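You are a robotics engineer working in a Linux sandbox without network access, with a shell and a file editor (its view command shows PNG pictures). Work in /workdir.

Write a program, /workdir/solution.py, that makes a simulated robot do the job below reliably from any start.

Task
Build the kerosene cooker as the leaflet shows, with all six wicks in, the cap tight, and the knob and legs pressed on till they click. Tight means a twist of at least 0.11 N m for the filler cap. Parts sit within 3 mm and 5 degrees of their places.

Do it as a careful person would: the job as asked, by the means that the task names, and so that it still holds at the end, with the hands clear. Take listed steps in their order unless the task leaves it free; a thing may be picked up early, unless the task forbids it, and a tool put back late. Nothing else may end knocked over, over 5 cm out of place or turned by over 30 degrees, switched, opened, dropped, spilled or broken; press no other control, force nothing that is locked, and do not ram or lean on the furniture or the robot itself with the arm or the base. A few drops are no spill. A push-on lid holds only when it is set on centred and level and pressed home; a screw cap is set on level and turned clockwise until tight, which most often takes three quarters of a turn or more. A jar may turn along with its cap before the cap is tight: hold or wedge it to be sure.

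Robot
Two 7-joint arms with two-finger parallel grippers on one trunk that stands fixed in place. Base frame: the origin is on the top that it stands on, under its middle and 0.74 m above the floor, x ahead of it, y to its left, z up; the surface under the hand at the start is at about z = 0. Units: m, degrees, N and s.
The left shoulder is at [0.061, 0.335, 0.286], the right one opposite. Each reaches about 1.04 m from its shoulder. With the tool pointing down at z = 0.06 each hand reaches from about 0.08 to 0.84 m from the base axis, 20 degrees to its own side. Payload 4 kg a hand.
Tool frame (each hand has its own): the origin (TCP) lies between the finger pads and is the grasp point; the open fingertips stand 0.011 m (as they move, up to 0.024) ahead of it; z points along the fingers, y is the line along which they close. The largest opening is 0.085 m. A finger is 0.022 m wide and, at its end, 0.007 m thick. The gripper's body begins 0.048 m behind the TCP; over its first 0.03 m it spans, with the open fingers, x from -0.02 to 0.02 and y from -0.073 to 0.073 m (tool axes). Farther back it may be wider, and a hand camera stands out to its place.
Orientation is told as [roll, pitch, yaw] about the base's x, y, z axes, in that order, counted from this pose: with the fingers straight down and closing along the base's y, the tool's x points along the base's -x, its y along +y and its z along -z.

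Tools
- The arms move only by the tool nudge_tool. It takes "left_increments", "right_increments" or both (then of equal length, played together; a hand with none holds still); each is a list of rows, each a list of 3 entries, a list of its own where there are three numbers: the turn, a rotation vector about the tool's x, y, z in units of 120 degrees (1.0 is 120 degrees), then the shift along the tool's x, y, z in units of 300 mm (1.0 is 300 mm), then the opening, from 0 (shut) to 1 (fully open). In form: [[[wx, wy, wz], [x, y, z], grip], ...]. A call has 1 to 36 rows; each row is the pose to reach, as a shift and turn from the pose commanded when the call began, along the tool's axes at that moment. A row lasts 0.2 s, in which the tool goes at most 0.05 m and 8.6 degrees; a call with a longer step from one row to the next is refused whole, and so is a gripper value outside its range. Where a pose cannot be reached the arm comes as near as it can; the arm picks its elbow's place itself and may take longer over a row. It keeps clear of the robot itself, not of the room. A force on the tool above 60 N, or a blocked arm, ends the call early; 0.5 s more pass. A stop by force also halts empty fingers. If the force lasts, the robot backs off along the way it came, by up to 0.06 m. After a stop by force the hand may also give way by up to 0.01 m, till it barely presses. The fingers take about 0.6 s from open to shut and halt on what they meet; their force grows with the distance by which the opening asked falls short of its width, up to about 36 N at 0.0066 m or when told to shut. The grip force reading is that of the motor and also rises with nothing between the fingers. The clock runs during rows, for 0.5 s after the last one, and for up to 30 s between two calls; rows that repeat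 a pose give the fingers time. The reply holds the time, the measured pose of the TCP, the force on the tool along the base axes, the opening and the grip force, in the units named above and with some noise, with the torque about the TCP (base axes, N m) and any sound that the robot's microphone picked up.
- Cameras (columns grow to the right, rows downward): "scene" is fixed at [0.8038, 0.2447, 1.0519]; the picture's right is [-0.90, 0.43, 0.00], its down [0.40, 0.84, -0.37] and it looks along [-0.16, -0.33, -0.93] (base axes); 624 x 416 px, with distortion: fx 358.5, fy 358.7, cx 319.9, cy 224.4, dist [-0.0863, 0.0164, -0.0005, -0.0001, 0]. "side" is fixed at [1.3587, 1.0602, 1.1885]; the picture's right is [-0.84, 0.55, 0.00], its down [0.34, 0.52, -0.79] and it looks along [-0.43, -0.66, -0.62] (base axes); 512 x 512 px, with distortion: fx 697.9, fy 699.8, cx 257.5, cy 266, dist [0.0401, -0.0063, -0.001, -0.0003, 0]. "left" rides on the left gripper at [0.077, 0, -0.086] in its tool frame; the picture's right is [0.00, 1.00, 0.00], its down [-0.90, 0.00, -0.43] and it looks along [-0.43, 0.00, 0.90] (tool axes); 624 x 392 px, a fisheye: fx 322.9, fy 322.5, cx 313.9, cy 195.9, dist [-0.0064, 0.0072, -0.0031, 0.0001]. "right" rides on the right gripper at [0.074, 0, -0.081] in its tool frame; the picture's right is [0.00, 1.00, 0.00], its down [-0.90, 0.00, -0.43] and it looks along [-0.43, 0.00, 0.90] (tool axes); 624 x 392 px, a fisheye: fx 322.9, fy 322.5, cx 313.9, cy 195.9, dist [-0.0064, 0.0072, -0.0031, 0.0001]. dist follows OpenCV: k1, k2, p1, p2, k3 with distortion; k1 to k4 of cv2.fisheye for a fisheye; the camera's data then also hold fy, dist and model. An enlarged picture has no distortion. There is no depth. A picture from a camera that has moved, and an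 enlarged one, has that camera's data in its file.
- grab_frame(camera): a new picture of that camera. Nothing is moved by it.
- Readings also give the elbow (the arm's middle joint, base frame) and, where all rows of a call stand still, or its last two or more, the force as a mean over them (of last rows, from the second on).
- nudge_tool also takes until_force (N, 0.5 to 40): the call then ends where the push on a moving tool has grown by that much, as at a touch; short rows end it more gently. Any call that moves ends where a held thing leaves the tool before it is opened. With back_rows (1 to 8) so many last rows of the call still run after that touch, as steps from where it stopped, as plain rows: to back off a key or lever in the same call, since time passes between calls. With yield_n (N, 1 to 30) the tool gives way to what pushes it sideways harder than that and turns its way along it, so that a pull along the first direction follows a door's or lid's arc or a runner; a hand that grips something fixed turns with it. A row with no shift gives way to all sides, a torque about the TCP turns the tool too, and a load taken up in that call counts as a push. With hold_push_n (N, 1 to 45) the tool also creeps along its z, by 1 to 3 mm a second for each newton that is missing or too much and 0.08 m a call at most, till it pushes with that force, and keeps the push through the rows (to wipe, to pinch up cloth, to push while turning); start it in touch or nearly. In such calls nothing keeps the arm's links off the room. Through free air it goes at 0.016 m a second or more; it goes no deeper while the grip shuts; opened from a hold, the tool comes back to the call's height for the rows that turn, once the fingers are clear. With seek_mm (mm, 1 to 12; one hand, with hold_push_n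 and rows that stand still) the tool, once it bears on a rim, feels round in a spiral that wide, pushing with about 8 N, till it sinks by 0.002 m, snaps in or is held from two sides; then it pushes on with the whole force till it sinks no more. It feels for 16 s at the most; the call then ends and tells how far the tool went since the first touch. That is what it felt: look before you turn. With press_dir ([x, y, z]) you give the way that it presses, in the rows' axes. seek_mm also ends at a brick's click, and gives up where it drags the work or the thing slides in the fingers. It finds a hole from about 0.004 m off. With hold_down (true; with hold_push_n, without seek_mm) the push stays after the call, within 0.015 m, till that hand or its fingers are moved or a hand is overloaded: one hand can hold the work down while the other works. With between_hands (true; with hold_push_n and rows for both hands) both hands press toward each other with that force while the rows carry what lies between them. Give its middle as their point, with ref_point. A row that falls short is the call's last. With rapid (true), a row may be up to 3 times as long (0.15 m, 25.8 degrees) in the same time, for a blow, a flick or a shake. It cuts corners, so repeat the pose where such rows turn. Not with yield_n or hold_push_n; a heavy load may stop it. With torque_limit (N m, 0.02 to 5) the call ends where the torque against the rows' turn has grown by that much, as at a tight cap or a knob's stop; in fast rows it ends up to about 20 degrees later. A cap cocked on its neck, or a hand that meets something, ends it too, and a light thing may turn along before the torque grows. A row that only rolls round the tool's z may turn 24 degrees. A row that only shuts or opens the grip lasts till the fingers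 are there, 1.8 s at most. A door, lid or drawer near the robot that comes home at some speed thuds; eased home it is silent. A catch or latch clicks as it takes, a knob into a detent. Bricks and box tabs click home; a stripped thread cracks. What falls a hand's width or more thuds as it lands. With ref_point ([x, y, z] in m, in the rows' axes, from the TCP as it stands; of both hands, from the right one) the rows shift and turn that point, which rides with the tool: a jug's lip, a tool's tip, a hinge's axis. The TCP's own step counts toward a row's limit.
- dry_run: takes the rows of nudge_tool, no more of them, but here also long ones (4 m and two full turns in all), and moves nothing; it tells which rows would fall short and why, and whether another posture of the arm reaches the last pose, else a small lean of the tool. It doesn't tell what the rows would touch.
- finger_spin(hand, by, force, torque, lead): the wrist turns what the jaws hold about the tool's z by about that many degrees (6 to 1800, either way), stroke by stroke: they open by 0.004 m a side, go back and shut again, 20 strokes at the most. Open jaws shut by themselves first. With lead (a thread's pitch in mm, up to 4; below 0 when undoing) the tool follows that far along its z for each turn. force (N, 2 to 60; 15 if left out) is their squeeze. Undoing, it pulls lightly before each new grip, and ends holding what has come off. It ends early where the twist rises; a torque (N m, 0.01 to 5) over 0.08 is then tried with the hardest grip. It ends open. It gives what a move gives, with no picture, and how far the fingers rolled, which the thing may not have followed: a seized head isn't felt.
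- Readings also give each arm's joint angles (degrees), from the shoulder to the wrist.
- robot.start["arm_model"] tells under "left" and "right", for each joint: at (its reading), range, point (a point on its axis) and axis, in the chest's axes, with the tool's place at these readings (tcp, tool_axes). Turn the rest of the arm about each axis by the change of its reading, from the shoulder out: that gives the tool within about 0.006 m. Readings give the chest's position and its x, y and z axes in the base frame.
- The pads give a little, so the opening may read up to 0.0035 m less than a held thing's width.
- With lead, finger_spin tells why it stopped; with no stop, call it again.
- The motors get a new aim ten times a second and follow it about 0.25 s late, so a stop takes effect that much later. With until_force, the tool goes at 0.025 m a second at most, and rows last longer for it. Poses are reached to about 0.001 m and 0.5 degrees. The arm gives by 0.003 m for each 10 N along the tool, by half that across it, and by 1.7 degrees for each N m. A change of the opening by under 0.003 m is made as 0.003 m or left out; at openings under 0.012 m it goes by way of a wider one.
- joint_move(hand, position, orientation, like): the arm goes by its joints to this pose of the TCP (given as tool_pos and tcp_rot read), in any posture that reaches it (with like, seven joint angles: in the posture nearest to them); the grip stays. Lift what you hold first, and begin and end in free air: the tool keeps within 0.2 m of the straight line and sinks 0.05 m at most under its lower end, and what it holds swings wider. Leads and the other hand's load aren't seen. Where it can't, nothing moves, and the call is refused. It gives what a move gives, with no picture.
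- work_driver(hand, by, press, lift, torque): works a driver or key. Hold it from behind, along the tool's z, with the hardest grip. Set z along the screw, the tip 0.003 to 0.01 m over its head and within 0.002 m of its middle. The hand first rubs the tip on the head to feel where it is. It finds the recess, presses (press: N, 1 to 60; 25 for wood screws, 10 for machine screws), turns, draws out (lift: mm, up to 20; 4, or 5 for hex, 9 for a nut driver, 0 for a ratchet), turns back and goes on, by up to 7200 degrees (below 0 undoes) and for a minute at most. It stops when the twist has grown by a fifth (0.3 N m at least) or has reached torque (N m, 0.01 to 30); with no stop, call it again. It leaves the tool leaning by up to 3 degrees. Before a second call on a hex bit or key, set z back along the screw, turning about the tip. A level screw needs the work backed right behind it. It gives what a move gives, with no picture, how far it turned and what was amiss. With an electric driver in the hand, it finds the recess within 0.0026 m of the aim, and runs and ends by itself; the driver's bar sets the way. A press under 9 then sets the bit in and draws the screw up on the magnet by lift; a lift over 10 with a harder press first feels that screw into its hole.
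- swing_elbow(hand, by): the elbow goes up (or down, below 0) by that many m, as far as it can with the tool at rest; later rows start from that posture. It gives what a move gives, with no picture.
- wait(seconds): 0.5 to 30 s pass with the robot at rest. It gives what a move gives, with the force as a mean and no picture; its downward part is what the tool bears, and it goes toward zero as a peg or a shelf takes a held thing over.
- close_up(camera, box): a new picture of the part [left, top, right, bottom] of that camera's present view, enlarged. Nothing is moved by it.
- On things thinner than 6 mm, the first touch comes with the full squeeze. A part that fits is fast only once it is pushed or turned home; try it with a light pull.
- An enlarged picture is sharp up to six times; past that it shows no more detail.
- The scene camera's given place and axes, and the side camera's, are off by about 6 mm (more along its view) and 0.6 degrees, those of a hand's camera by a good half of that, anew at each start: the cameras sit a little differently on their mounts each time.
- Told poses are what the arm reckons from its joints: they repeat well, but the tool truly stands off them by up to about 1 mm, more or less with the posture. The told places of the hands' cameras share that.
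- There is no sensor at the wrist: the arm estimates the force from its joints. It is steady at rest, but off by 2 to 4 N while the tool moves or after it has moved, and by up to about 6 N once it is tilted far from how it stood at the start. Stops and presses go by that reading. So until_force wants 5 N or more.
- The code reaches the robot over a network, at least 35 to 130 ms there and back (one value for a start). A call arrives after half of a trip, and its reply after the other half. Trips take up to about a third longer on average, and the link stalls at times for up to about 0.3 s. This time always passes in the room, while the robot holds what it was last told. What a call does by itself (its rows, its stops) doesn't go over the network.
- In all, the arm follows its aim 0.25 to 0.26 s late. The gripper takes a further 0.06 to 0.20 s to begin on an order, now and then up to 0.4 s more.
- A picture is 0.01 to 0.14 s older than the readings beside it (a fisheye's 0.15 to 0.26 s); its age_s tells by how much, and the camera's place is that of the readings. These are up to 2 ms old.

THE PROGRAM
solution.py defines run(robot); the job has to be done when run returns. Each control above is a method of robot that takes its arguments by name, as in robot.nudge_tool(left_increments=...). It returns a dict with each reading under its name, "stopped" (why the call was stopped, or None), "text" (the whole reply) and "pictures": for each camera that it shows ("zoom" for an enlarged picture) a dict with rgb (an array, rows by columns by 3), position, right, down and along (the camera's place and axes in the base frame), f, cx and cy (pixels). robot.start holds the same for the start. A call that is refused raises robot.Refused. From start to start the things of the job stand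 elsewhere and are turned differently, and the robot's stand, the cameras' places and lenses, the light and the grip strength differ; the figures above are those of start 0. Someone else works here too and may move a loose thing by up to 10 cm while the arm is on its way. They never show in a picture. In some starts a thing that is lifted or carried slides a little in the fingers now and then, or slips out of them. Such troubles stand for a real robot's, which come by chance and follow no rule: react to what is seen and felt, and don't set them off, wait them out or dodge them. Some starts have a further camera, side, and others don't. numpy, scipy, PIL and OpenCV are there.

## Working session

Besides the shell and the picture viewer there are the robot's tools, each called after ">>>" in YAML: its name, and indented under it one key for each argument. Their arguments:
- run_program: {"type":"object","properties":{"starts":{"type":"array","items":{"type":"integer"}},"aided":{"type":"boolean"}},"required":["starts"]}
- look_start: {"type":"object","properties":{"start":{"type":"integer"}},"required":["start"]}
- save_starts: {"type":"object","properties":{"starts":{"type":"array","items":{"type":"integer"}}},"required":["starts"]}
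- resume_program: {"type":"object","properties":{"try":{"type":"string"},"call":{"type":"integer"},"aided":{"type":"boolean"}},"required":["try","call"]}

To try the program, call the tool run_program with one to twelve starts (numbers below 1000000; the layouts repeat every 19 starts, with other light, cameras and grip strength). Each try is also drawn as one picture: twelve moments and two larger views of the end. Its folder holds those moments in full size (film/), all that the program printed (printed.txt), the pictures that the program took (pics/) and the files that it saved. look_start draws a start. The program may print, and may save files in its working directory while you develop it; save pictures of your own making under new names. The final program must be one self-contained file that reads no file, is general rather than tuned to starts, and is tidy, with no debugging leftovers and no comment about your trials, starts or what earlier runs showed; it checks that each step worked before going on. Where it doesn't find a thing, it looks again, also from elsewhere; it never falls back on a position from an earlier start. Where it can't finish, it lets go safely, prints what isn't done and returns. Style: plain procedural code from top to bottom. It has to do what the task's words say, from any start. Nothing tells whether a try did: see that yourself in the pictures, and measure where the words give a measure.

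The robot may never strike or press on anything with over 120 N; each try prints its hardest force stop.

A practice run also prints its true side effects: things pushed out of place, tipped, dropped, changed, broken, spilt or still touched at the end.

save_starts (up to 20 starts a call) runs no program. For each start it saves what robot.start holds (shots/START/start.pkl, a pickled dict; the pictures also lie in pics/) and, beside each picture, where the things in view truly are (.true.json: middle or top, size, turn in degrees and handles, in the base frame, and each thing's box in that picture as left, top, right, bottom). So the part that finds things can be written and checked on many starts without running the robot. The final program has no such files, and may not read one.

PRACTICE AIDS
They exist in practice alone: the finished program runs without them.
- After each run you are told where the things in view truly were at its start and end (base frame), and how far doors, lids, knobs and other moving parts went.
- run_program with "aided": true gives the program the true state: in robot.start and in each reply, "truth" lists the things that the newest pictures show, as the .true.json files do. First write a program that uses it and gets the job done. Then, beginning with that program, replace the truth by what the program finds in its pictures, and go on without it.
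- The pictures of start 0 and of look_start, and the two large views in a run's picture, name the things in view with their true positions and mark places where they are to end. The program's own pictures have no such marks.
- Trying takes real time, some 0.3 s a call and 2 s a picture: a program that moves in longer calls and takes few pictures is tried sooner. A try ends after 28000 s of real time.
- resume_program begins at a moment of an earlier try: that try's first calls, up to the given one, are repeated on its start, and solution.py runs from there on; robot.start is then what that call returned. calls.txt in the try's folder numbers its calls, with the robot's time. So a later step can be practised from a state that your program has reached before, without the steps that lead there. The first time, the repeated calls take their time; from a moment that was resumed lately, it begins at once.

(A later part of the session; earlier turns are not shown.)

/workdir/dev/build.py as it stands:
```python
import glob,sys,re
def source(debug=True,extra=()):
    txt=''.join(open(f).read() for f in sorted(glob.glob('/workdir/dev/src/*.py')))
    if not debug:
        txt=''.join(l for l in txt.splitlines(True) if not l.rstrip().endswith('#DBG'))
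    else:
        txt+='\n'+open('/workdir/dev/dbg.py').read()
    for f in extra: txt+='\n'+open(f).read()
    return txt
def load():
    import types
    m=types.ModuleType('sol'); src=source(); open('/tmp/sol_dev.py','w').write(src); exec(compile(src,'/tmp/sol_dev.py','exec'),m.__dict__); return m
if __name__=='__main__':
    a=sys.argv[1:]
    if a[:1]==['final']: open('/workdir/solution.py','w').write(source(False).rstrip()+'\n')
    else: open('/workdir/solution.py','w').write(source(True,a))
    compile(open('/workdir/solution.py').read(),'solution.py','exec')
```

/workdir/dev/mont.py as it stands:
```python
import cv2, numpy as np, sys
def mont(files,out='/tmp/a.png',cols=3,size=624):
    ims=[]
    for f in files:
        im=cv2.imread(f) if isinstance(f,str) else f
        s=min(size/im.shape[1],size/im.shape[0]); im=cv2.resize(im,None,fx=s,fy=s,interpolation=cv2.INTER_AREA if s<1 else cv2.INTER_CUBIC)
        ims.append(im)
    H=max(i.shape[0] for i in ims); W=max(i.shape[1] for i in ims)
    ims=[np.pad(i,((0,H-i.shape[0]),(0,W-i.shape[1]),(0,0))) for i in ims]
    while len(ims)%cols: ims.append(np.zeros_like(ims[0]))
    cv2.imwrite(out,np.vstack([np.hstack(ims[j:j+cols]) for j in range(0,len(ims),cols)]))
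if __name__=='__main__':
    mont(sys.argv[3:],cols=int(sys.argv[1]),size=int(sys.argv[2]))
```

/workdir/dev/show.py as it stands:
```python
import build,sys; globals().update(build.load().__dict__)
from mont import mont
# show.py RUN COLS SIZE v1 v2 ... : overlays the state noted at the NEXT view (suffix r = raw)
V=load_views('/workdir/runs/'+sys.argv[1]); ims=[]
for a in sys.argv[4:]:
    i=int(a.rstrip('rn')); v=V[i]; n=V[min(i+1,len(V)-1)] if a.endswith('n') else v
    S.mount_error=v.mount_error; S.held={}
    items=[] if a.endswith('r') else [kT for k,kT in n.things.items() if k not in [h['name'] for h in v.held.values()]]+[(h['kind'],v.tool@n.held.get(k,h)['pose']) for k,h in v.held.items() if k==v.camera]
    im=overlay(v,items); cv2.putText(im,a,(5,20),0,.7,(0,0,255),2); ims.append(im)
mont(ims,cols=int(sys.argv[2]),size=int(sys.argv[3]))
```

```bash
cd /workdir/dev && python3 show.py 010_start3 3 520 66n 67 62n && cp /tmp/a.png /tmp/b.png && python3 show.py 010_start8 3 520 58n 54n 70n && python3 -c "
import cv2,numpy as np
cv2.imwrite('/tmp/a.png',np.vstack([cv2.imread('/tmp/b.png'),cv2.imread('/tmp/a.png')]))"; sed -n '/^208 /,/^211 /p;/^27[0-2] /p' ../runs/010_start8/trace.txt | cut -c1-330; grep -n 'v66\]' ../runs/010_start3/notes.txt | cut -c1-100;  egrep '^(30[0-9]) ' ../runs/010_start3/trace.txt | cut -c1-170
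```

```text
208 t435.0 nudge_tool right n5 {} p[ 572.5 -255.6  128.5] rot[0.1, 0.0, -150.0] F[1.2, 0.9, 1.8] M[-0.16, 0.13, -0.17] w3.9 g33 j7 22 sw 0 []
209 t437.7 nudge_tool right n16 {} p[ 565.9 -109.2  232.1] rot[0.0, -0.3, -150.6] F[0.9, 1.2, 1.8] M[-0.23, 0.02, -0.09] w0.0 g29 j7 5 sw 1 ['stopped in row 11 (right hand): the held thing left the tool; the commanded pose is now the measured one']
212 t441.8 nudge_tool right n15 {} p[556.3  -0.2 220.2] rot[1.4, 1.0, -150.6] F[0.0, 0.4, 2.0] M[0.15, -0.22, -0.14] w0.0 g30 j7 -6 sw 1 []
213 t445.4 nudge_tool right n15 {'until_force': 8} p[556.6  -1.4 155. ] rot[1.4, 0.9, -150.6] F[1.6, 0.8, 1.7] M[0.01, 0.25, -0.09] w0.0 g30 j7 -6 sw 1 []
214 t446.4 nudge_tool right n2 {} p[556.6  -0.3 154.9] rot[1.5, 1.3, -150.2] F[2.8, 1.3, 1.6] M[-0.14, 0.38, -0.06] w0.0 g29 j7 -6 sw 1 []
215 t447.4 nudge_tool right n2 {} p[556.4  -0.4 153.7] rot[1.4, 0.9, -150.6] F[1.8, 1.2, 1.2] M[-0.13, 0.24, -0.06] w0.0 g30 j7 -6 sw 1 []
216 t448.4 nudge_tool right n2 {} p[556.3  -0.9 154.8] rot[1.4, 1.0, -150.6] F[2.1, 0.9, 1.2] M[-0.08, 0.25, -0.06] w0.0 g30 j7 -6 sw 1 []
217 t451.0 nudge_tool right n10 {'until_force': 8} p[555.7  -0.7 141.3] rot[1.4, 0.9, -150.6] F[1.0, 1.5, 1.3] M[0.03, 0.07, -0.18] w0.0 g29 j7 -6 sw 1 []
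218 t452.5 nudge_tool right n3 {} p[555.6  -0.6 141.4] rot[1.5, 1.4, -150.6] F[1.2, 1.2, 0.5] M[0.01, 0.1, -0.18] w10.9 g0 j7 -6 sw 1 []
219 t454.5 nudge_tool right n7 {} p[556.4  -0.6 202.2] rot[1.5, 1.4, -150.6] F[-0.2, 0.0, 1.1] M[0.11, -0.15, -0.07] w10.9 g0 j7 -6 sw 1 []
221 t458.1 nudge_tool right n12 {} p[ 703.7 -253.5  100.3] rot[0.3, -0.3, -179.8] F[0.5, 0.3, 1.4] M[0.04, -0.02, -0.15] w26.9 g0 j7 -5 sw -4 []
223 t459.8 nudge_tool right n4 {} p[ 702.1 -253.8   64.4] rot[0.2, 0.0, -179.8] F[1.5, 1.8, -0.2] M[-0.13, -0.01, -0.18] w26.9 g0 j7 -4 sw -4 []
224 t461.4 nudge_tool right n5 {'until_force': 10} p[ 702.7 -253.7   44.3] rot[-0.1, -0.1, 179.9] F[1.9, 0.4, -0.3] M[0.03, 0.09, 0.02] w26.9 g0 j7 -5 sw -4 []
225 t462.4 nudge_tool right n2 {} p[ 701.6 -253.9   44.5] rot[-0.1, 0.0, 179.9] F[2.3, 0.7, -0.7] M[-0.05, 0.22, -0.02] w26.9 g0 j7 -4 sw -4 []
226 t463.4 nudge_tool right n2 {} p[ 702.7 -253.4   44.3] rot[0.5, -0.4, 179.9] F[1.0, 0.4, 0.1] M[0.02, -0.07, -0.03] w26.9 g0 j7 -5 sw -4 []
227 t464.4 nudge_tool right n2 {} p[ 703.  -254.1   45.6] rot[-0.1, 0.0, 179.9] F[0.9, 1.2, -0.6] M[-0.14, -0.05, -0.09] w26.9 g0 j7 -4 sw -4 []
228 t466.4 nudge_tool right n5 {} p[ 702.2 -254.2   45.1] rot[-0.1, 0.0, -179.8] F[0.9, 0.4, -0.1] M[0.0, -0.06, 0.01] w14.8 g37 j7 -4 sw -3 []
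229 t468.1 nudge_tool right n5 {} p[ 702.2 -253.8   79.9] rot[-0.1, 0.0, -179.8] F[0.2, -1.4, -0.3] M[0.32, -0.11, 0.04] w14.8 g37 j7 -4 sw -3 []
230 t472.8 nudge_tool right n20 {} p[536.3  39.4 183.7] rot[-0.3, 0.1, -165.6] F[-0.9, 0.1, 0.2] M[0.21, -0.17, -0.08] w14.8 g37 j7 -23 sw -0 []
233 t474.5 nudge_tool right n3 {} p[533.5  38.7 170.3] rot[0.2, -0.5, -165.6] F[-0.3, 0.6, 1.1] M[-0.06, -0.03, -0.1] w14.8 g36 j7 -23 sw -0 []
234 t475.5 nudge_tool right n2 {} p[534.   39.2 171.9] rot[0.2, -0.5, -165.7] F[0.2, 0.0, 0.6] M[0.03, 0.01, -0.18] w14.8 g37 j7 -23 sw -0 []
235 t476.5 nudge_tool right n2 {} p[534.3  38.1 172. ] rot[0.2, -0.5, -165.2] F[0.6, 0.1, 0.1] M[0.1, 0.14, -0.1] w14.8 g37 j7 -23 sw -0 []
236 t477.5 nudge_tool right n2 {} p[533.4  38.9 170.7] rot[-0.1, -0.9, -165.4] F[1.7, 0.9, 1.5] M[-0.08, 0.21, -0.05] w14.8 g37 j7 -23 sw -0 []
237 t480.3 nudge_tool right n11 {'until_force': 8} p[534.1  39.5 156.5] rot[-0.1, -0.4, -165.4] F[-0.3, -1.0, 2.5] M[0.21, -0.09, -0.2] w14.8 g37 j7 -23 sw -0 []
238 t481.8 nudge_tool right n3 {} p[534.1  39.4 156.6] rot[-0.1, -0.4, -165.4] F[-0.2, -1.0, 2.9] M[0.21, -0.07, -0.2] w21.5 g0 j7 -23 sw -0 []
239 t484.0 nudge_tool right n7 {} p[534.1  39.5 217.3] rot[-0.1, -0.3, -165.4] F[0.0, 0.5, 1.5] M[-0.03, -0.2, -0.14] w21.5 g0 j7 -23 sw -0 []
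241 t488.0 nudge_tool right n13 {} p[ 522.8 -323.4  171.8] rot[0.2, -0.2, -165.0] F[0.9, 0.4, 1.5] M[0.06, 0.18, -0.09] w16.4 g0 j7 16 sw -2 []
243 t489.6 nudge_tool right n4 {} p[ 524.7 -322.2  140.3] rot[-0.2, -0.2, -165.0] F[1.1, 0.1, 1.9] M[0.09, 0.11, -0.13] w16.4 g0 j7 16 sw -2 []
244 t491.4 nudge_tool right n6 {'until_force': 10} p[ 524.4 -322.3  116.2] rot[-0.3, -0.2, -165.0] F[1.1, 1.5, 2.2] M[-0.18, 0.09, -0.03] w16.4 g0 j7 16 sw -2 []
245 t492.4 nudge_tool right n2 {} p[ 523.2 -321.7  117.6] rot[0.3, 0.3, -165.0] F[0.5, 0.4, 2.2] M[-0.06, -0.02, -0.01] w16.4 g0 j7 16 sw -2 []
246 t493.4 nudge_tool right n2 {} p[ 524.6 -322.4  116.5] rot[0.2, -0.2, -165.0] F[0.4, 0.2, 1.6] M[0.09, 0.05, -0.01] w16.4 g0 j7 16 sw -2 []
247 t494.5 nudge_tool right n2 {} p[ 524.7 -322.2  117.7] rot[-0.3, -0.2, -165.0] F[0.7, 0.8, 2.0] M[0.02, 0.16, -0.03] w16.4 g0 j7 16 sw -2 []
248 t496.3 nudge_tool right n5 {} p[ 524.6 -322.2  117.7] rot[-0.2, -0.2, -165.0] F[0.4, 1.2, 1.7] M[-0.03, 0.11, -0.02] w3.9 g34 j7 16 sw -2 []
249 t497.9 nudge_tool right n5 {} p[ 524.1 -321.7  152.8] rot[-0.4, -0.2, -165.0] F[-0.5, 1.1, 0.1] M[-0.02, -0.11, -0.12] w3.9 g33 j7 16 sw -2 []
250 t502.7 nudge_tool right n21 {} p[478.4  39.8 274.2] rot[0.0, -0.2, -90.6] F[1.2, 0.8, 0.9] M[-0.05, 0.15, -0.11] w3.5 g33 j7 41 sw 12 []
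253 t504.4 nudge_tool right n3 {} p[477.3  40.1 265.3] rot[0.6, -1.1, -90.6] F[2.2, 0.9, 0.7] M[-0.01, 0.2, -0.13] w3.5 g33 j7 40 sw 12 []
254 t509.0 nudge_tool right n20 {'until_force': 8} p[476.6  40.2 174.8] rot[1.0, -1.5, -90.1] F[0.8, 1.0, 0.1] M[0.04, 0.1, 0.03] w3.5 g33 j7 38 sw 12 []
255 t510.1 nudge_tool right n2 {} p[476.5  40.1 174.6] rot[0.8, -1.0, -90.6] F[0.4, 1.1, -0.3] M[0.0, 0.1, 0.03] w3.5 g33 j7 38 sw 12 []
256 t511.1 nudge_tool right n2 {} p[476.5  40.1 175.2] rot[0.8, -1.0, -90.6] F[0.4, 1.1, -0.2] M[-0.01, 0.09, 0.04] w3.5 g33 j7 38 sw 12 []
257 t512.1 nudge_tool right n2 {} p[477.3  40.4 174.2] rot[0.7, -1.5, -90.1] F[0.2, 1.2, -0.3] M[-0.05, -0.02, 0.05] w3.5 g33 j7 38 sw 12 []
258 t514.7 nudge_tool right n10 {'until_force': 8} p[476.7  40.9 165. ] rot[1.0, -0.7, -90.7] F[0.5, -0.4, 2.9] M[0.08, 0.09, 0.0] w3.5 g33 j7 39 sw 11 []
259 t516.5 nudge_tool right n3 {} p[476.6  41.1 165.1] rot[1.0, -0.8, -90.7] F[1.2, 0.4, 0.0] M[0.03, 0.06, -0.02] w10.9 g0 j7 39 sw 11 []
260 t518.5 nudge_tool right n7 {} p[476.5  40.5 222.6] rot[1.0, -0.8, -90.6] F[-0.6, 0.8, -0.5] M[-0.14, -0.18, -0.21] w10.9 g0 j7 40 sw 11 []
262 t523.2 nudge_tool right n16 {} p[ 448.4 -343.9  169.2] rot[0.2, -0.2, -164.8] F[0.3, 1.4, 0.8] M[0.12, -0.1, -0.02] w25.0 g0 j7 19 sw -2 []
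264 t524.4 nudge_tool right n2 {} p[ 448.1 -344.3  160.1] rot[-0.3, 0.0, -165.3] F[0.4, 2.3, 0.3] M[-0.26, -0.05, 0.05] w25.0 g0 j7 19 sw -2 []
265 t527.2 nudge_tool right n11 {'until_force': 10} p[ 447.8 -344.5  113.1] rot[0.2, -0.1, -164.8] F[-0.3, 2.1, 1.7] M[-0.15, 0.01, -0.06] w25.0 g0 j7 20 sw -2 []
266 t528.3 nudge_tool right n2 {} p[ 447.9 -343.6  113.3] rot[0.3, 0.0, -164.8] F[-0.4, 2.1, 1.9] M[-0.08, -0.07, -0.08] w25.0 g0 j7 19 sw -2 []
267 t529.3 nudge_tool right n2 {} p[ 448.  -344.5  113.4] rot[-0.2, 0.0, -165.3] F[0.0, 2.0, 1.9] M[-0.13, 0.02, -0.03] w25.0 g0 j7 20 sw -2 []
268 t530.3 nudge_tool right n2 {} p[ 447.9 -344.4  113.4] rot[-0.2, 0.0, -165.3] F[0.0, 1.9, 1.9] M[-0.1, 0.01, -0.03] w25.0 g0 j7 20 sw -2 []
269 t532.3 nudge_tool right n5 {} p[ 447.9 -343.8  113.4] rot[0.0, 0.0, -164.8] F[0.5, 0.0, 2.1] M[-0.23, -0.07, -0.13] w12.1 g36 j7 20 sw -2 []
270 t533.9 nudge_tool right n5 {} p[ 447.3 -343.5  148.7] rot[-0.2, 0.0, -164.8] F[0.1, 1.1, -0.1] M[-0.19, 0.11, -0.18] w12.1 g37 j7 20 sw -1 []
270 t533.9 nudge_tool right n5 {} p[ 447.3 -343.5  148.7] rot[-0.2, 0.0, -164.8] F[0.1, 1.1, -0.1] M[-0.19, 0.11, -0.18] w12.1 g37 j7 20 sw -1 []
271 t540.3 nudge_tool right n28 {} p[580.4 111.1 190.3] rot[0.3, 0.0, -135.4] F[1.1, -2.1, 5.5] M[-0.02, 0.15, -0.09] w11.7 g37 j7 3 sw 5 []
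271 t540.3 nudge_tool right n28 {} p[580.4 111.1 190.3] rot[0.3, 0.0, -135.4] F[1.1, -2.1, 5.5] M[-0.02, 0.15, -0.09] w11.7 g37 j7 3 sw 5 []
274 t541.9 nudge_tool right n3 {} p[581.6 107.4 186.7] rot[0.4, -3.6, -135.5] F[2.8, -1.2, 13.2] M[-0.25, -0.2, 0.04] w11.7 g37 j7 4 sw 4 []
275 t543.1 nudge_tool right n3 {} p[581.2 106.2 186.4] rot[0.1, -4.4, -135.0] F[3.8, -3.2, 22.5] M[-0.46, -0.28, -0.05] w11.7 g36 j7 5 sw 4 []
276 t544.3 nudge_tool right n3 {} p[580.9 106.3 186.2] rot[0.2, -4.4, -134.9] F[4.7, -6.8, 32.7] M[-0.54, -0.37, 0.06] w11.7 g36 j7 5 sw 4 []
277 t545.6 nudge_tool right n3 {} p[582.1 107.1 185.7] rot[0.6, -4.1, -135.4] F[5.6, -9.5, 40.4] M[-0.6, -0.38, 0.07] w11.7 g37 j7 4 sw 4 []
278 t546.9 nudge_tool right n20 {'until_force': 8} p[582.2 107.2 186.4] rot[0.4, -4.1, -135.3] F[1.5, 0.8, 1.1] M[-0.01, 0.17, -0.22] w11.7 g37 j7 4 sw 4 ["stopped in row 3 (right hand): the force on the tool changed by as much as was asked; the commanded pose now lies on the row's line, as far along as the tool got"]
279 t549.1 nudge_tool right n8 {'hold_push_n': 12} p[581.1 104.6 182.2] rot[0.8, -4.3, -135.2] F[0.4, -1.2, 11.1] M[-0.18, 0.25, -0.11] w11.7 g36 j7 4 sw 4 []
280 t551.3 nudge_tool right n8 {'hold_push_n': 20} p[580.5 104.5 156.5] rot[0.6, -4.1, -135.3] F[-0.1, -0.8, 8.9] M[-0.05, -0.09, 0.17] w11.7 g37 j7 4 sw 4 []
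281 t553.5 nudge_tool right n8 {'hold_push_n': 28} p[584.2 108.9 153.7] rot[0.8, -2.3, -135.2] F[6.3, 6.5, 26.3] M[-0.14, -0.15, 0.07] w11.7 g36 j7 4 sw 4 []
282 t555.7 nudge_tool right n8 {'hold_push_n': 36} p[586.6 112.  146.8] rot[0.9, -1.2, -135.1] F[11.7, 10.6, 30.1] M[0.31, -0.34, -0.08] w11.7 g37 j7 3 sw 4 []
283 t556.6 nudge_tool right n3 {} p[578.4 102.6 118.9] rot[0.6, -4.6, -135.1] F[0.3, 1.7, 2.5] M[-0.42, -0.03, -0.09] w18.3 g0 j7 4 sw 4 ['stops so far: 1, the hardest at 60 N', 'stopped in row 1 (right hand): the force on the tool passed its limit at 60 N (the readings are from after the stop); the commanded pose is now the mea
284 t558.8 nudge_tool right n7 {} p[578.3 102.5 180. ] rot[0.7, -4.5, -135.1] F[0.8, 1.3, 1.2] M[0.11, 0.12, -0.01] w19.1 g0 j7 4 sw 4 ['stops so far: 1, the hardest at 60 N']
286 t563.0 nudge_tool right n15 {} p[ 447.7 -275.4  166.7] rot[-0.1, 0.0, -179.8] F[1.1, -1.0, 2.7] M[0.26, 0.0, -0.04] w25.4 g0 j7 -6 sw -2 ['stops so far: 1, the hardest at 60 N']
288 t564.2 nudge_tool right n2 {} p[ 447.1 -272.9  159.9] rot[-0.1, 0.1, -179.8] F[2.4, -0.9, 2.5] M[0.38, 0.23, -0.07] w25.4 g0 j7 -6 sw -2 ['stops so far: 1, the hardest at 60 N']
289 t567.0 nudge_tool right n11 {'until_force': 10} p[ 446.6 -274.2  113.7] rot[0.0, 0.0, 179.7] F[2.3, -0.2, 2.9] M[0.06, 0.27, 0.0] w25.4 g0 j7 -6 sw -2 ['stops so far: 1, the hardest at 60 N']
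290 t568.0 nudge_tool right n2 {} p[ 446.7 -274.2  113.8] rot[0.0, 0.0, 179.7] F[2.2, -0.1, 2.8] M[0.04, 0.26, -0.01] w25.4 g0 j7 -6 sw -2 ['stops so far: 1, the hardest at 60 N']
291 t569.0 nudge_tool right n2 {} p[ 446.3 -273.2  112.6] rot[0.0, 0.0, -179.8] F[2.1, -1.0, 2.7] M[0.12, 0.21, -0.02] w25.4 g0 j7 -5 sw -2 ['stops so far: 1, the hardest at 60 N']
292 t570.1 nudge_tool right n2 {} p[ 446.7 -274.3  113.6] rot[-0.1, 0.0, -179.8] F[2.0, -0.6, 2.4] M[0.13, 0.27, -0.07] w25.7 g0 j7 -5 sw -2 ['stops so far: 1, the hardest at 60 N']
293 t572.1 nudge_tool right n5 {} p[ 446.7 -274.3  113.5] rot[0.0, 0.0, -179.8] F[1.9, -0.8, 2.5] M[0.12, 0.26, -0.07] w12.1 g37 j7 -5 sw -2 ['stops so far: 1, the hardest at 60 N']
294 t573.7 nudge_tool right n5 {} p[ 446.4 -274.   149. ] rot[0.0, -0.3, -179.8] F[1.0, -0.7, 1.1] M[0.3, -0.07, -0.13] w12.1 g36 j7 -6 sw -2 ['stops so far: 1, the hardest at 60 N']
295 t578.6 nudge_tool right n21 {} p[454.3  34.4 188. ] rot[0.0, 0.2, 165.1] F[-0.7, 0.4, 0.0] M[-0.07, -0.07, -0.18] w12.1 g37 j7 -58 sw -0 ['stops so far: 1, the hardest at 60 N']
298 t580.2 nudge_tool right n3 {} p[450.   39.9 180.1] rot[-0.2, -0.5, 164.6] F[-0.1, 0.5, 0.8] M[-0.03, -0.01, -0.1] w12.1 g37 j7 -58 sw 0 ['stops so far: 1, the hardest at 60 N']
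299 t581.2 nudge_tool right n2 {} p[450.1  40.  178.2] rot[-0.2, -0.5, 165.1] F[0.1, 0.5, 0.6] M[0.04, -0.07, -0.06] w12.1 g37 j7 -58 sw 0 ['stops so far: 1, the hardest at 60 N']
300 t582.2 nudge_tool right n2 {} p[450.   39.7 180. ] rot[-0.2, -0.5, 164.6] F[-0.4, 1.1, 0.1] M[-0.06, -0.02, 0.02] w12.1 g37 j7 -58 sw 0 ['stops so far: 1, the hardest at 60 N']
301 t583.2 nudge_tool right n2 {} p[449.8  39.9 178.9] rot[-0.4, 0.0, 165.1] F[-0.2, 1.2, -0.2] M[-0.06, -0.19, -0.11] w12.1 g36 j7 -58 sw 0 ['stops so far: 1, the hardest at 60 N']
302 t586.9 nudge_tool right n15 {'until_force': 8} p[450.6  39.8 160.9] rot[0.0, -0.3, 164.6] F[-0.2, -0.8, 3.2] M[-0.01, -0.15, -0.12] w12.1 g37 j7 -58 sw -0 ['stops so far: 1, the hardest at 60 N']
303 t589.0 nudge_tool right n8 {'hold_push_n': 12} p[450.9  40.3 160.7] rot[0.0, -0.2, 164.5] F[-0.9, -2.0, 10.8] M[-0.14, -0.05, -0.12] w12.1 g37 j7 -58 sw -0 ['stops so far: 1, the hardest at 60 N']
304 t591.2 nudge_tool right n8 {'hold_push_n': 20} p[450.5  39.5 159.8] rot[-0.2, -0.2, 164.5] F[-2.4, -4.6, 20.2] M[-0.12, 0.04, -0.18] w12.1 g37 j7 -58 sw -0 ['heard: snap', 'stops so far: 1, the hardest at 60 N']
305 t593.5 nudge_tool right n8 {'hold_push_n': 28} p[451.2  39.3 150.4] rot[-0.1, -0.1, 164.5] F[-2.7, -7.4, 25.2] M[-0.13, 0.21, -0.05] w12.1 g37 j7 -58 sw -0 ['stops so far: 1, the hardest at 60 N']
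306 t595.7 nudge_tool right n8 {'hold_push_n': 36} p[451.7  39.1 127.9] rot[-0.1, 0.0, 164.4] F[-1.8, -6.8, 26.8] M[-0.06, 0.16, -0.15] w12.1 g36 j7 -58 sw -0 ['stops so far: 1, the hardest at 60 N']
307 t597.9 nudge_tool right n3 {} p[451.5  39.1 128.1] rot[-0.2, 0.0, 164.5] F[0.8, -1.2, 3.4] M[0.41, 0.16, -0.21] w19.5 g0 j7 -58 sw -0 ['stops so far: 1, the hardest at 60 N']
308 t599.9 nudge_tool right n7 {} p[450.4  39.7 173.5] rot[0.0, -0.4, 164.5] F[1.2, -0.7, 1.7] M[0.29, 0.1, -0.25] w19.5 g0 j7 -58 sw -0 ['stops so far: 1, the hardest at 60 N']
310 t603.4 nudge_tool right n12 {} p[ 446.6 -204.6  167.3] rot[-0.2, -0.1, -179.7] F[-0.5, 2.4, 1.1] M[-0.16, -0.19, -0.11] w25.7 g0 j7 -18 sw 0 ['stops so far: 1, the hardest at 60 N']
312 t604.7 nudge_tool right n2 {} p[ 445.5 -203.7  159.9] rot[0.1, -0.1, 179.9] F[0.1, 1.5, 2.3] M[-0.03, 0.03, -0.14] w25.7 g0 j7 -18 sw 0 ['stops so far: 1, the hardest at 60 N']
313 t607.5 nudge_tool right n11 {'until_force': 10} p[ 445.2 -203.9  113.2] rot[0.1, -0.1, 179.9] F[-0.1, 0.4, 2.5] M[0.0, -0.2, -0.21] w25.7 g0 j7 -19 sw 0 ['stops so far: 1, the hardest at 60 N']
314 t609.5 nudge_tool right n5 {} p[ 445.2 -204.   113.2] rot[0.1, -0.1, 179.9] F[-0.2, 0.0, 2.6] M[0.02, -0.22, -0.21] w12.1 g37 j7 -19 sw 0 ['stops so far: 1, the hardest at 60 N']
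315 t611.1 nudge_tool right n5 {} p[ 445.7 -204.   148.2] rot[0.1, -0.1, 179.9] F[0.5, 1.1, 0.3] M[0.0, -0.07, -0.15] w12.1 g37 j7 -18 sw 0 ['stops so far: 1, the hardest at 60 N']
316 t614.5 nudge_tool right n14 {} p[577.3 -34.9 189.3] rot[-0.3, -0.1, 149.8] F[0.3, -0.4, 1.1] M[0.22, -0.02, -0.04] w12.1 g37 j7 -57 sw -4 ['stops so far: 1, the hardest at 60 N']
319 t616.1 nudge_tool right n3 {} p[577.7 -33.3 178.7] rot[0.3, -0.7, 149.8] F[0.6, 0.0, 1.6] M[0.02, 0.08, 0.08] w12.1 g37 j7 -57 sw -4 ['stops so far: 1, the hardest at 60 N']
320 t617.2 nudge_tool right n2 {} p[577.7 -33.  180.3] rot[0.3, -0.7, 149.3] F[1.2, -0.5, 1.5] M[0.11, 0.16, 0.1] w12.1 g36 j7 -57 sw -4 ['stops so far: 1, the hardest at 60 N']
321 t618.2 nudge_tool right n2 {} p[577.8 -34.4 178.8] rot[0.3, -0.7, 149.3] F[0.8, -0.4, 1.5] M[0.09, 0.12, 0.09] w12.1 g37 j7 -57 sw -4 ['stops so far: 1, the hardest at 60 N']
322 t619.2 nudge_tool right n2 {} p[577.6 -33.4 179.9] rot[0.3, -0.7, 149.8] F[1.3, -0.1, 1.4] M[0.07, 0.13, -0.01] w12.1 g37 j7 -57 sw -4 ['stops so far: 1, the hardest at 60 N']
323 t622.8 nudge_tool right n15 {'until_force': 8} p[577.6 -33.9 160.4] rot[0.0, -0.4, 149.8] F[1.3, 1.8, 4.2] M[-0.29, 0.21, -0.04] w12.1 g36 j7 -57 sw -4 ['stops so far: 1, the hardest at 60 N']
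324 t625.0 nudge_tool right n8 {'hold_push_n': 12} p[577.9 -33.8 160.3] rot[0.1, -0.4, 149.8] F[0.0, 1.1, 11.7] M[-0.39, 0.36, -0.04] w12.1 g37 j7 -57 sw -4 ['stops so far: 1, the hardest at 60 N']
325 t627.3 nudge_tool right n8 {'hold_push_n': 20} p[577.8 -34.3 159.4] rot[0.0, -0.2, 149.7] F[-3.7, -2.1, 19.4] M[-0.42, 0.35, -0.02] w12.1 g37 j7 -57 sw -4 ['heard: snap', 'stops so far: 1, the hardest at 60 N']
326 t629.5 nudge_tool right n8 {'hold_push_n': 28} p[578.1 -34.3 154.8] rot[-0.2, 0.0, 149.7] F[-4.3, -3.2, 26.1] M[-0.41, 0.21, -0.08] w12.1 g36 j7 -57 sw -4 ['stops so far: 1, the hardest at 60 N']
327 t631.7 nudge_tool right n8 {'hold_push_n': 36} p[579.3 -35.1 128.7] rot[-0.1, 0.1, 149.6] F[-3.9, -6.1, 24.6] M[0.11, 0.09, -0.07] w12.1 g37 j7 -57 sw -4 ['stops so far: 1, the hardest at 60 N']
328 t633.5 nudge_tool right n3 {} p[579.2 -35.2 128.7] rot[-0.1, 0.1, 149.6] F[0.2, -0.6, 2.1] M[0.33, 0.03, -0.08] w19.5 g0 j7 -57 sw -4 ['stops so far: 1, the hardest at 60 N']
329 t635.5 nudge_tool right n7 {} p[577.3 -33.3 174.5] rot[0.2, -0.3, 149.6] F[1.4, 2.6, 1.4] M[-0.22, 0.02, -0.12] w19.5 g0 j7 -57 sw -4 ['stops so far: 1, the hardest at 60 N']
331 t640.3 nudge_tool right n19 {} p[ 440.7 -508.6  343.4] rot[-0.2, 0.0, 155.0] F[0.5, 0.5, 2.0] M[0.17, 0.02, -0.04] w19.5 g0 j7 5 sw -5 ['stops so far: 1, the hardest at 60 N']
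332 t646.1 nudge_tool left n26 {} p[551.6 324.5  97.5] rot[-0.1, -11.7, 82.5] F[-1.1, 0.2, -0.2] M[0.2, -0.14, 0.22] w18.3 g0 j7 80 sw -1 ['stops so far: 1, the hardest at 60 N']
334 t647.6 nudge_tool left n3 {} p[550.9 323.2  68.8] rot[0.2, -12.2, 82.0] F[1.9, -0.3, 0.7] M[0.15, 0.16, 0.27] w18.3 g0 j7 79 sw -2 ['stops so far: 1, the hardest at 60 N']
335 t649.5 nudge_tool left n6 {'until_force': 10} p[552.5 322.7  44.2] rot[-0.4, -11.8, 82.6] F[0.9, 1.0, 0.3] M[-0.04, -0.01, 0.34] w18.3 g0 j7 77 sw -2 ['stops so far: 1, the hardest at 60 N']
336 t650.5 nudge_tool left n2 {} p[552.3 323.8  45.3] rot[0.3, -12.1, 82.5] F[1.7, 1.4, 0.7] M[-0.03, 0.17, 0.27] w18.3 g0 j7 78 sw -2 ['stops so far: 1, the hardest at 60 N']
337 t651.5 nudge_tool left n2 {} p[551.4 323.6  44.3] rot[-0.4, -11.8, 82.1] F[1.1, 1.1, 0.9] M[-0.06, 0.11, 0.35] w18.3 g0 j7 78 sw -2 ['stops so far: 1, the hardest at 60 N']
338 t652.5 nudge_tool left n2 {} p[551.5 323.   45.2] rot[0.3, -12.1, 82.5] F[0.2, 1.5, 0.6] M[-0.05, 0.02, 0.2] w18.3 g0 j7 77 sw -2 ['stops so far: 1, the hardest at 60 N']
339 t654.4 nudge_tool left n5 {} p[551.6 323.   45.2] rot[0.2, -12.2, 82.5] F[0.1, 1.5, 0.6] M[0.09, 0.01, 0.13] w5.9 g36 j7 77 sw -2 ['stops so far: 1, the hardest at 60 N']
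340 t656.0 nudge_tool left n5 {} p[551.6 322.8  80.2] rot[0.1, -12.0, 82.5] F[0.2, -0.6, -1.7] M[0.34, -0.06, 0.13] w5.9 g36 j7 80 sw -2 ['stops so far: 1, the hardest at 60 N']
341 t660.2 nudge_tool left n18 {} p[516.   75.5 196.4] rot[0.8, -11.6, 119.5] F[0.8, 1.4, 5.9] M[-0.26, 0.24, 0.29] w5.9 g36 j7 30 sw -4 ['stops so far: 1, the hardest at 60 N']
342 t661.2 nudge_tool left n2 {} p[515.8  75.4 195.6] rot[0.5, -11.8, 119.5] F[1.1, 2.3, 10.8] M[-0.41, 0.33, 0.21] w6.2 g36 j7 30 sw -4 ['stops so far: 1, the hardest at 60 N']
345 t662.8 nudge_tool left n3 {} p[517.4  73.9 190.7] rot[-2.3, -13.7, 119.8] F[-3.4, 4.3, 24.5] M[-0.21, 0.59, 0.0] w7.4 g36 j7 28 sw -5 ['stops so far: 1, the hardest at 60 N']
346 t664.0 nudge_tool left n3 {} p[518.5  72.6 182.6] rot[-2.3, -13.1, 120.4] F[-0.2, 2.5, 24.0] M[-0.08, 0.65, 0.39] w7.4 g37 j7 27 sw -5 ['stops so far: 1, the hardest at 60 N']
347 t665.0 nudge_tool left n2 {} p[518.4  72.6 182.5] rot[-2.4, -13.1, 120.4] F[0.5, 2.6, 23.5] M[-0.11, 0.66, 0.37] w7.4 g37 j7 27 sw -5 ['stops so far: 1, the hardest at 60 N']
348 t666.0 nudge_tool left n2 {} p[518.4  72.3 181.8] rot[-2.8, -13.2, 120.0] F[3.7, 1.8, 22.1] M[-0.15, 0.75, 0.42] w8.2 g37 j7 27 sw -5 ['stops so far: 1, the hardest at 60 N']
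349 t667.9 nudge_tool left n14 {'until_force': 8} p[517.3  71.5 181.5] rot[-2.3, -13.2, 119.8] F[0.2, 0.3, 6.7] M[-0.03, 0.37, 0.14] w5.9 g36 j7 27 sw -5 ['stops so far: 1, the hardest at 60 N', "stopped in row 6 (left hand): the force on the tool changed by as much as was asked; the commanded pose now lies on the row's line, as
350 t670.1 nudge_tool left n3 {} p[517.2  71.5 182. ] rot[-1.9, -13.6, 119.8] F[0.7, -0.3, 1.6] M[0.1, 0.0, 0.17] w12.1 g0 j7 28 sw -5 ['stops so far: 1, the hardest at 60 N']
351 t672.1 nudge_tool left n7 {} p[514.2  71.1 238.5] rot[-3.7, -13.5, 119.9] F[1.2, 0.4, 0.9] M[0.24, -0.06, 0.11] w12.1 g0 j7 27 sw -5 ['stops so far: 1, the hardest at 60 N']
353 t676.7 nudge_tool left n18 {} p[441.3 508.2 346.1] rot[-0.3, -0.3, -154.9] F[0.7, 0.8, 1.9] M[-0.05, -0.06, 0.15] w12.1 g0 j7 9 sw -12 ['stops so far: 1, the hardest at 60 N']
111:[305 t631 r1083 v66] load 0.748 [440.2 -82.7 85.1] tilt 2.2 hd 11 yaw 1.7 slid [-5.  -0.4 -1.3]
112:[305 t631 r1083 v66] tank 0.841 [529.4 -79.0 0.0] tilt 0.1 hd -173 yaw 1.7 [ 0.5  0.2 -0.2]
300 t622.3 nudge_tool right n2 {} p[ 446.1 -349.   114.1] rot[0.0, -0.1, 179.9] F[-0.5, 0.8, -1.3] M[-0.17, 0.01, -0.04] w24.8 g0 j7 4 sw -1 []
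301 t623.3 nudge_tool right n2 {} p[ 445.8 -349.2  112.8] rot[0.0, -0.1, 179.9] F[-0.1, 0.7, -0.9] M[-0.11, 0.03, -0.06] w24.8 g0 j7 4 sw -1 []
302 t625.5 nudge_tool right n5 {} p[ 445.9 -349.2  112.9] rot[0.0, -0.1, 179.9] F[-0.2, 0.9, -0.6] M[-0.16, 0.01, -0.05] w11.8 g24 j7 4 sw -0 []
303 t627.2 nudge_tool right n5 {} p[ 445.6 -349.2  148.1] rot[0.0, -0.1, 179.9] F[0.4, 0.2, -2.1] M[0.09, 0.12, -0.22] w11.8 g25 j7 4 sw -0 []
304 t630.9 nudge_tool right n15 {} p[443.3 -82.1 187.2] rot[0.1, -0.1, -178.4] F[-0.1, 1.5, -0.4] M[-0.06, -0.08, -0.01] w11.8 g25 j7 -34 sw 3 []
307 t632.6 nudge_tool right n3 {} p[446.  -81.9 177.5] rot[-0.2, 2.4, -178.0] F[0.2, 1.5, -0.6] M[-0.22, 0.12, 0.01] w11.8 g24 j7 -35 sw 3 []
308 t633.6 nudge_tool right n2 {} p[445.3 -82.1 177.1] rot[-0.1, 2.0, -178.0] F[1.0, 1.7, -0.7] M[-0.27, 0.21, 0.04] w11.8 g25 j7 -35 sw 3 []
309 t634.6 nudge_tool right n2 {} p[445.3 -82.2 177. ] rot[-0.5, 1.8, -178.5] F[1.2, 1.5, -0.4] M[-0.19, 0.27, 0.08] w11.8 g24 j7 -34 sw 3 []
```

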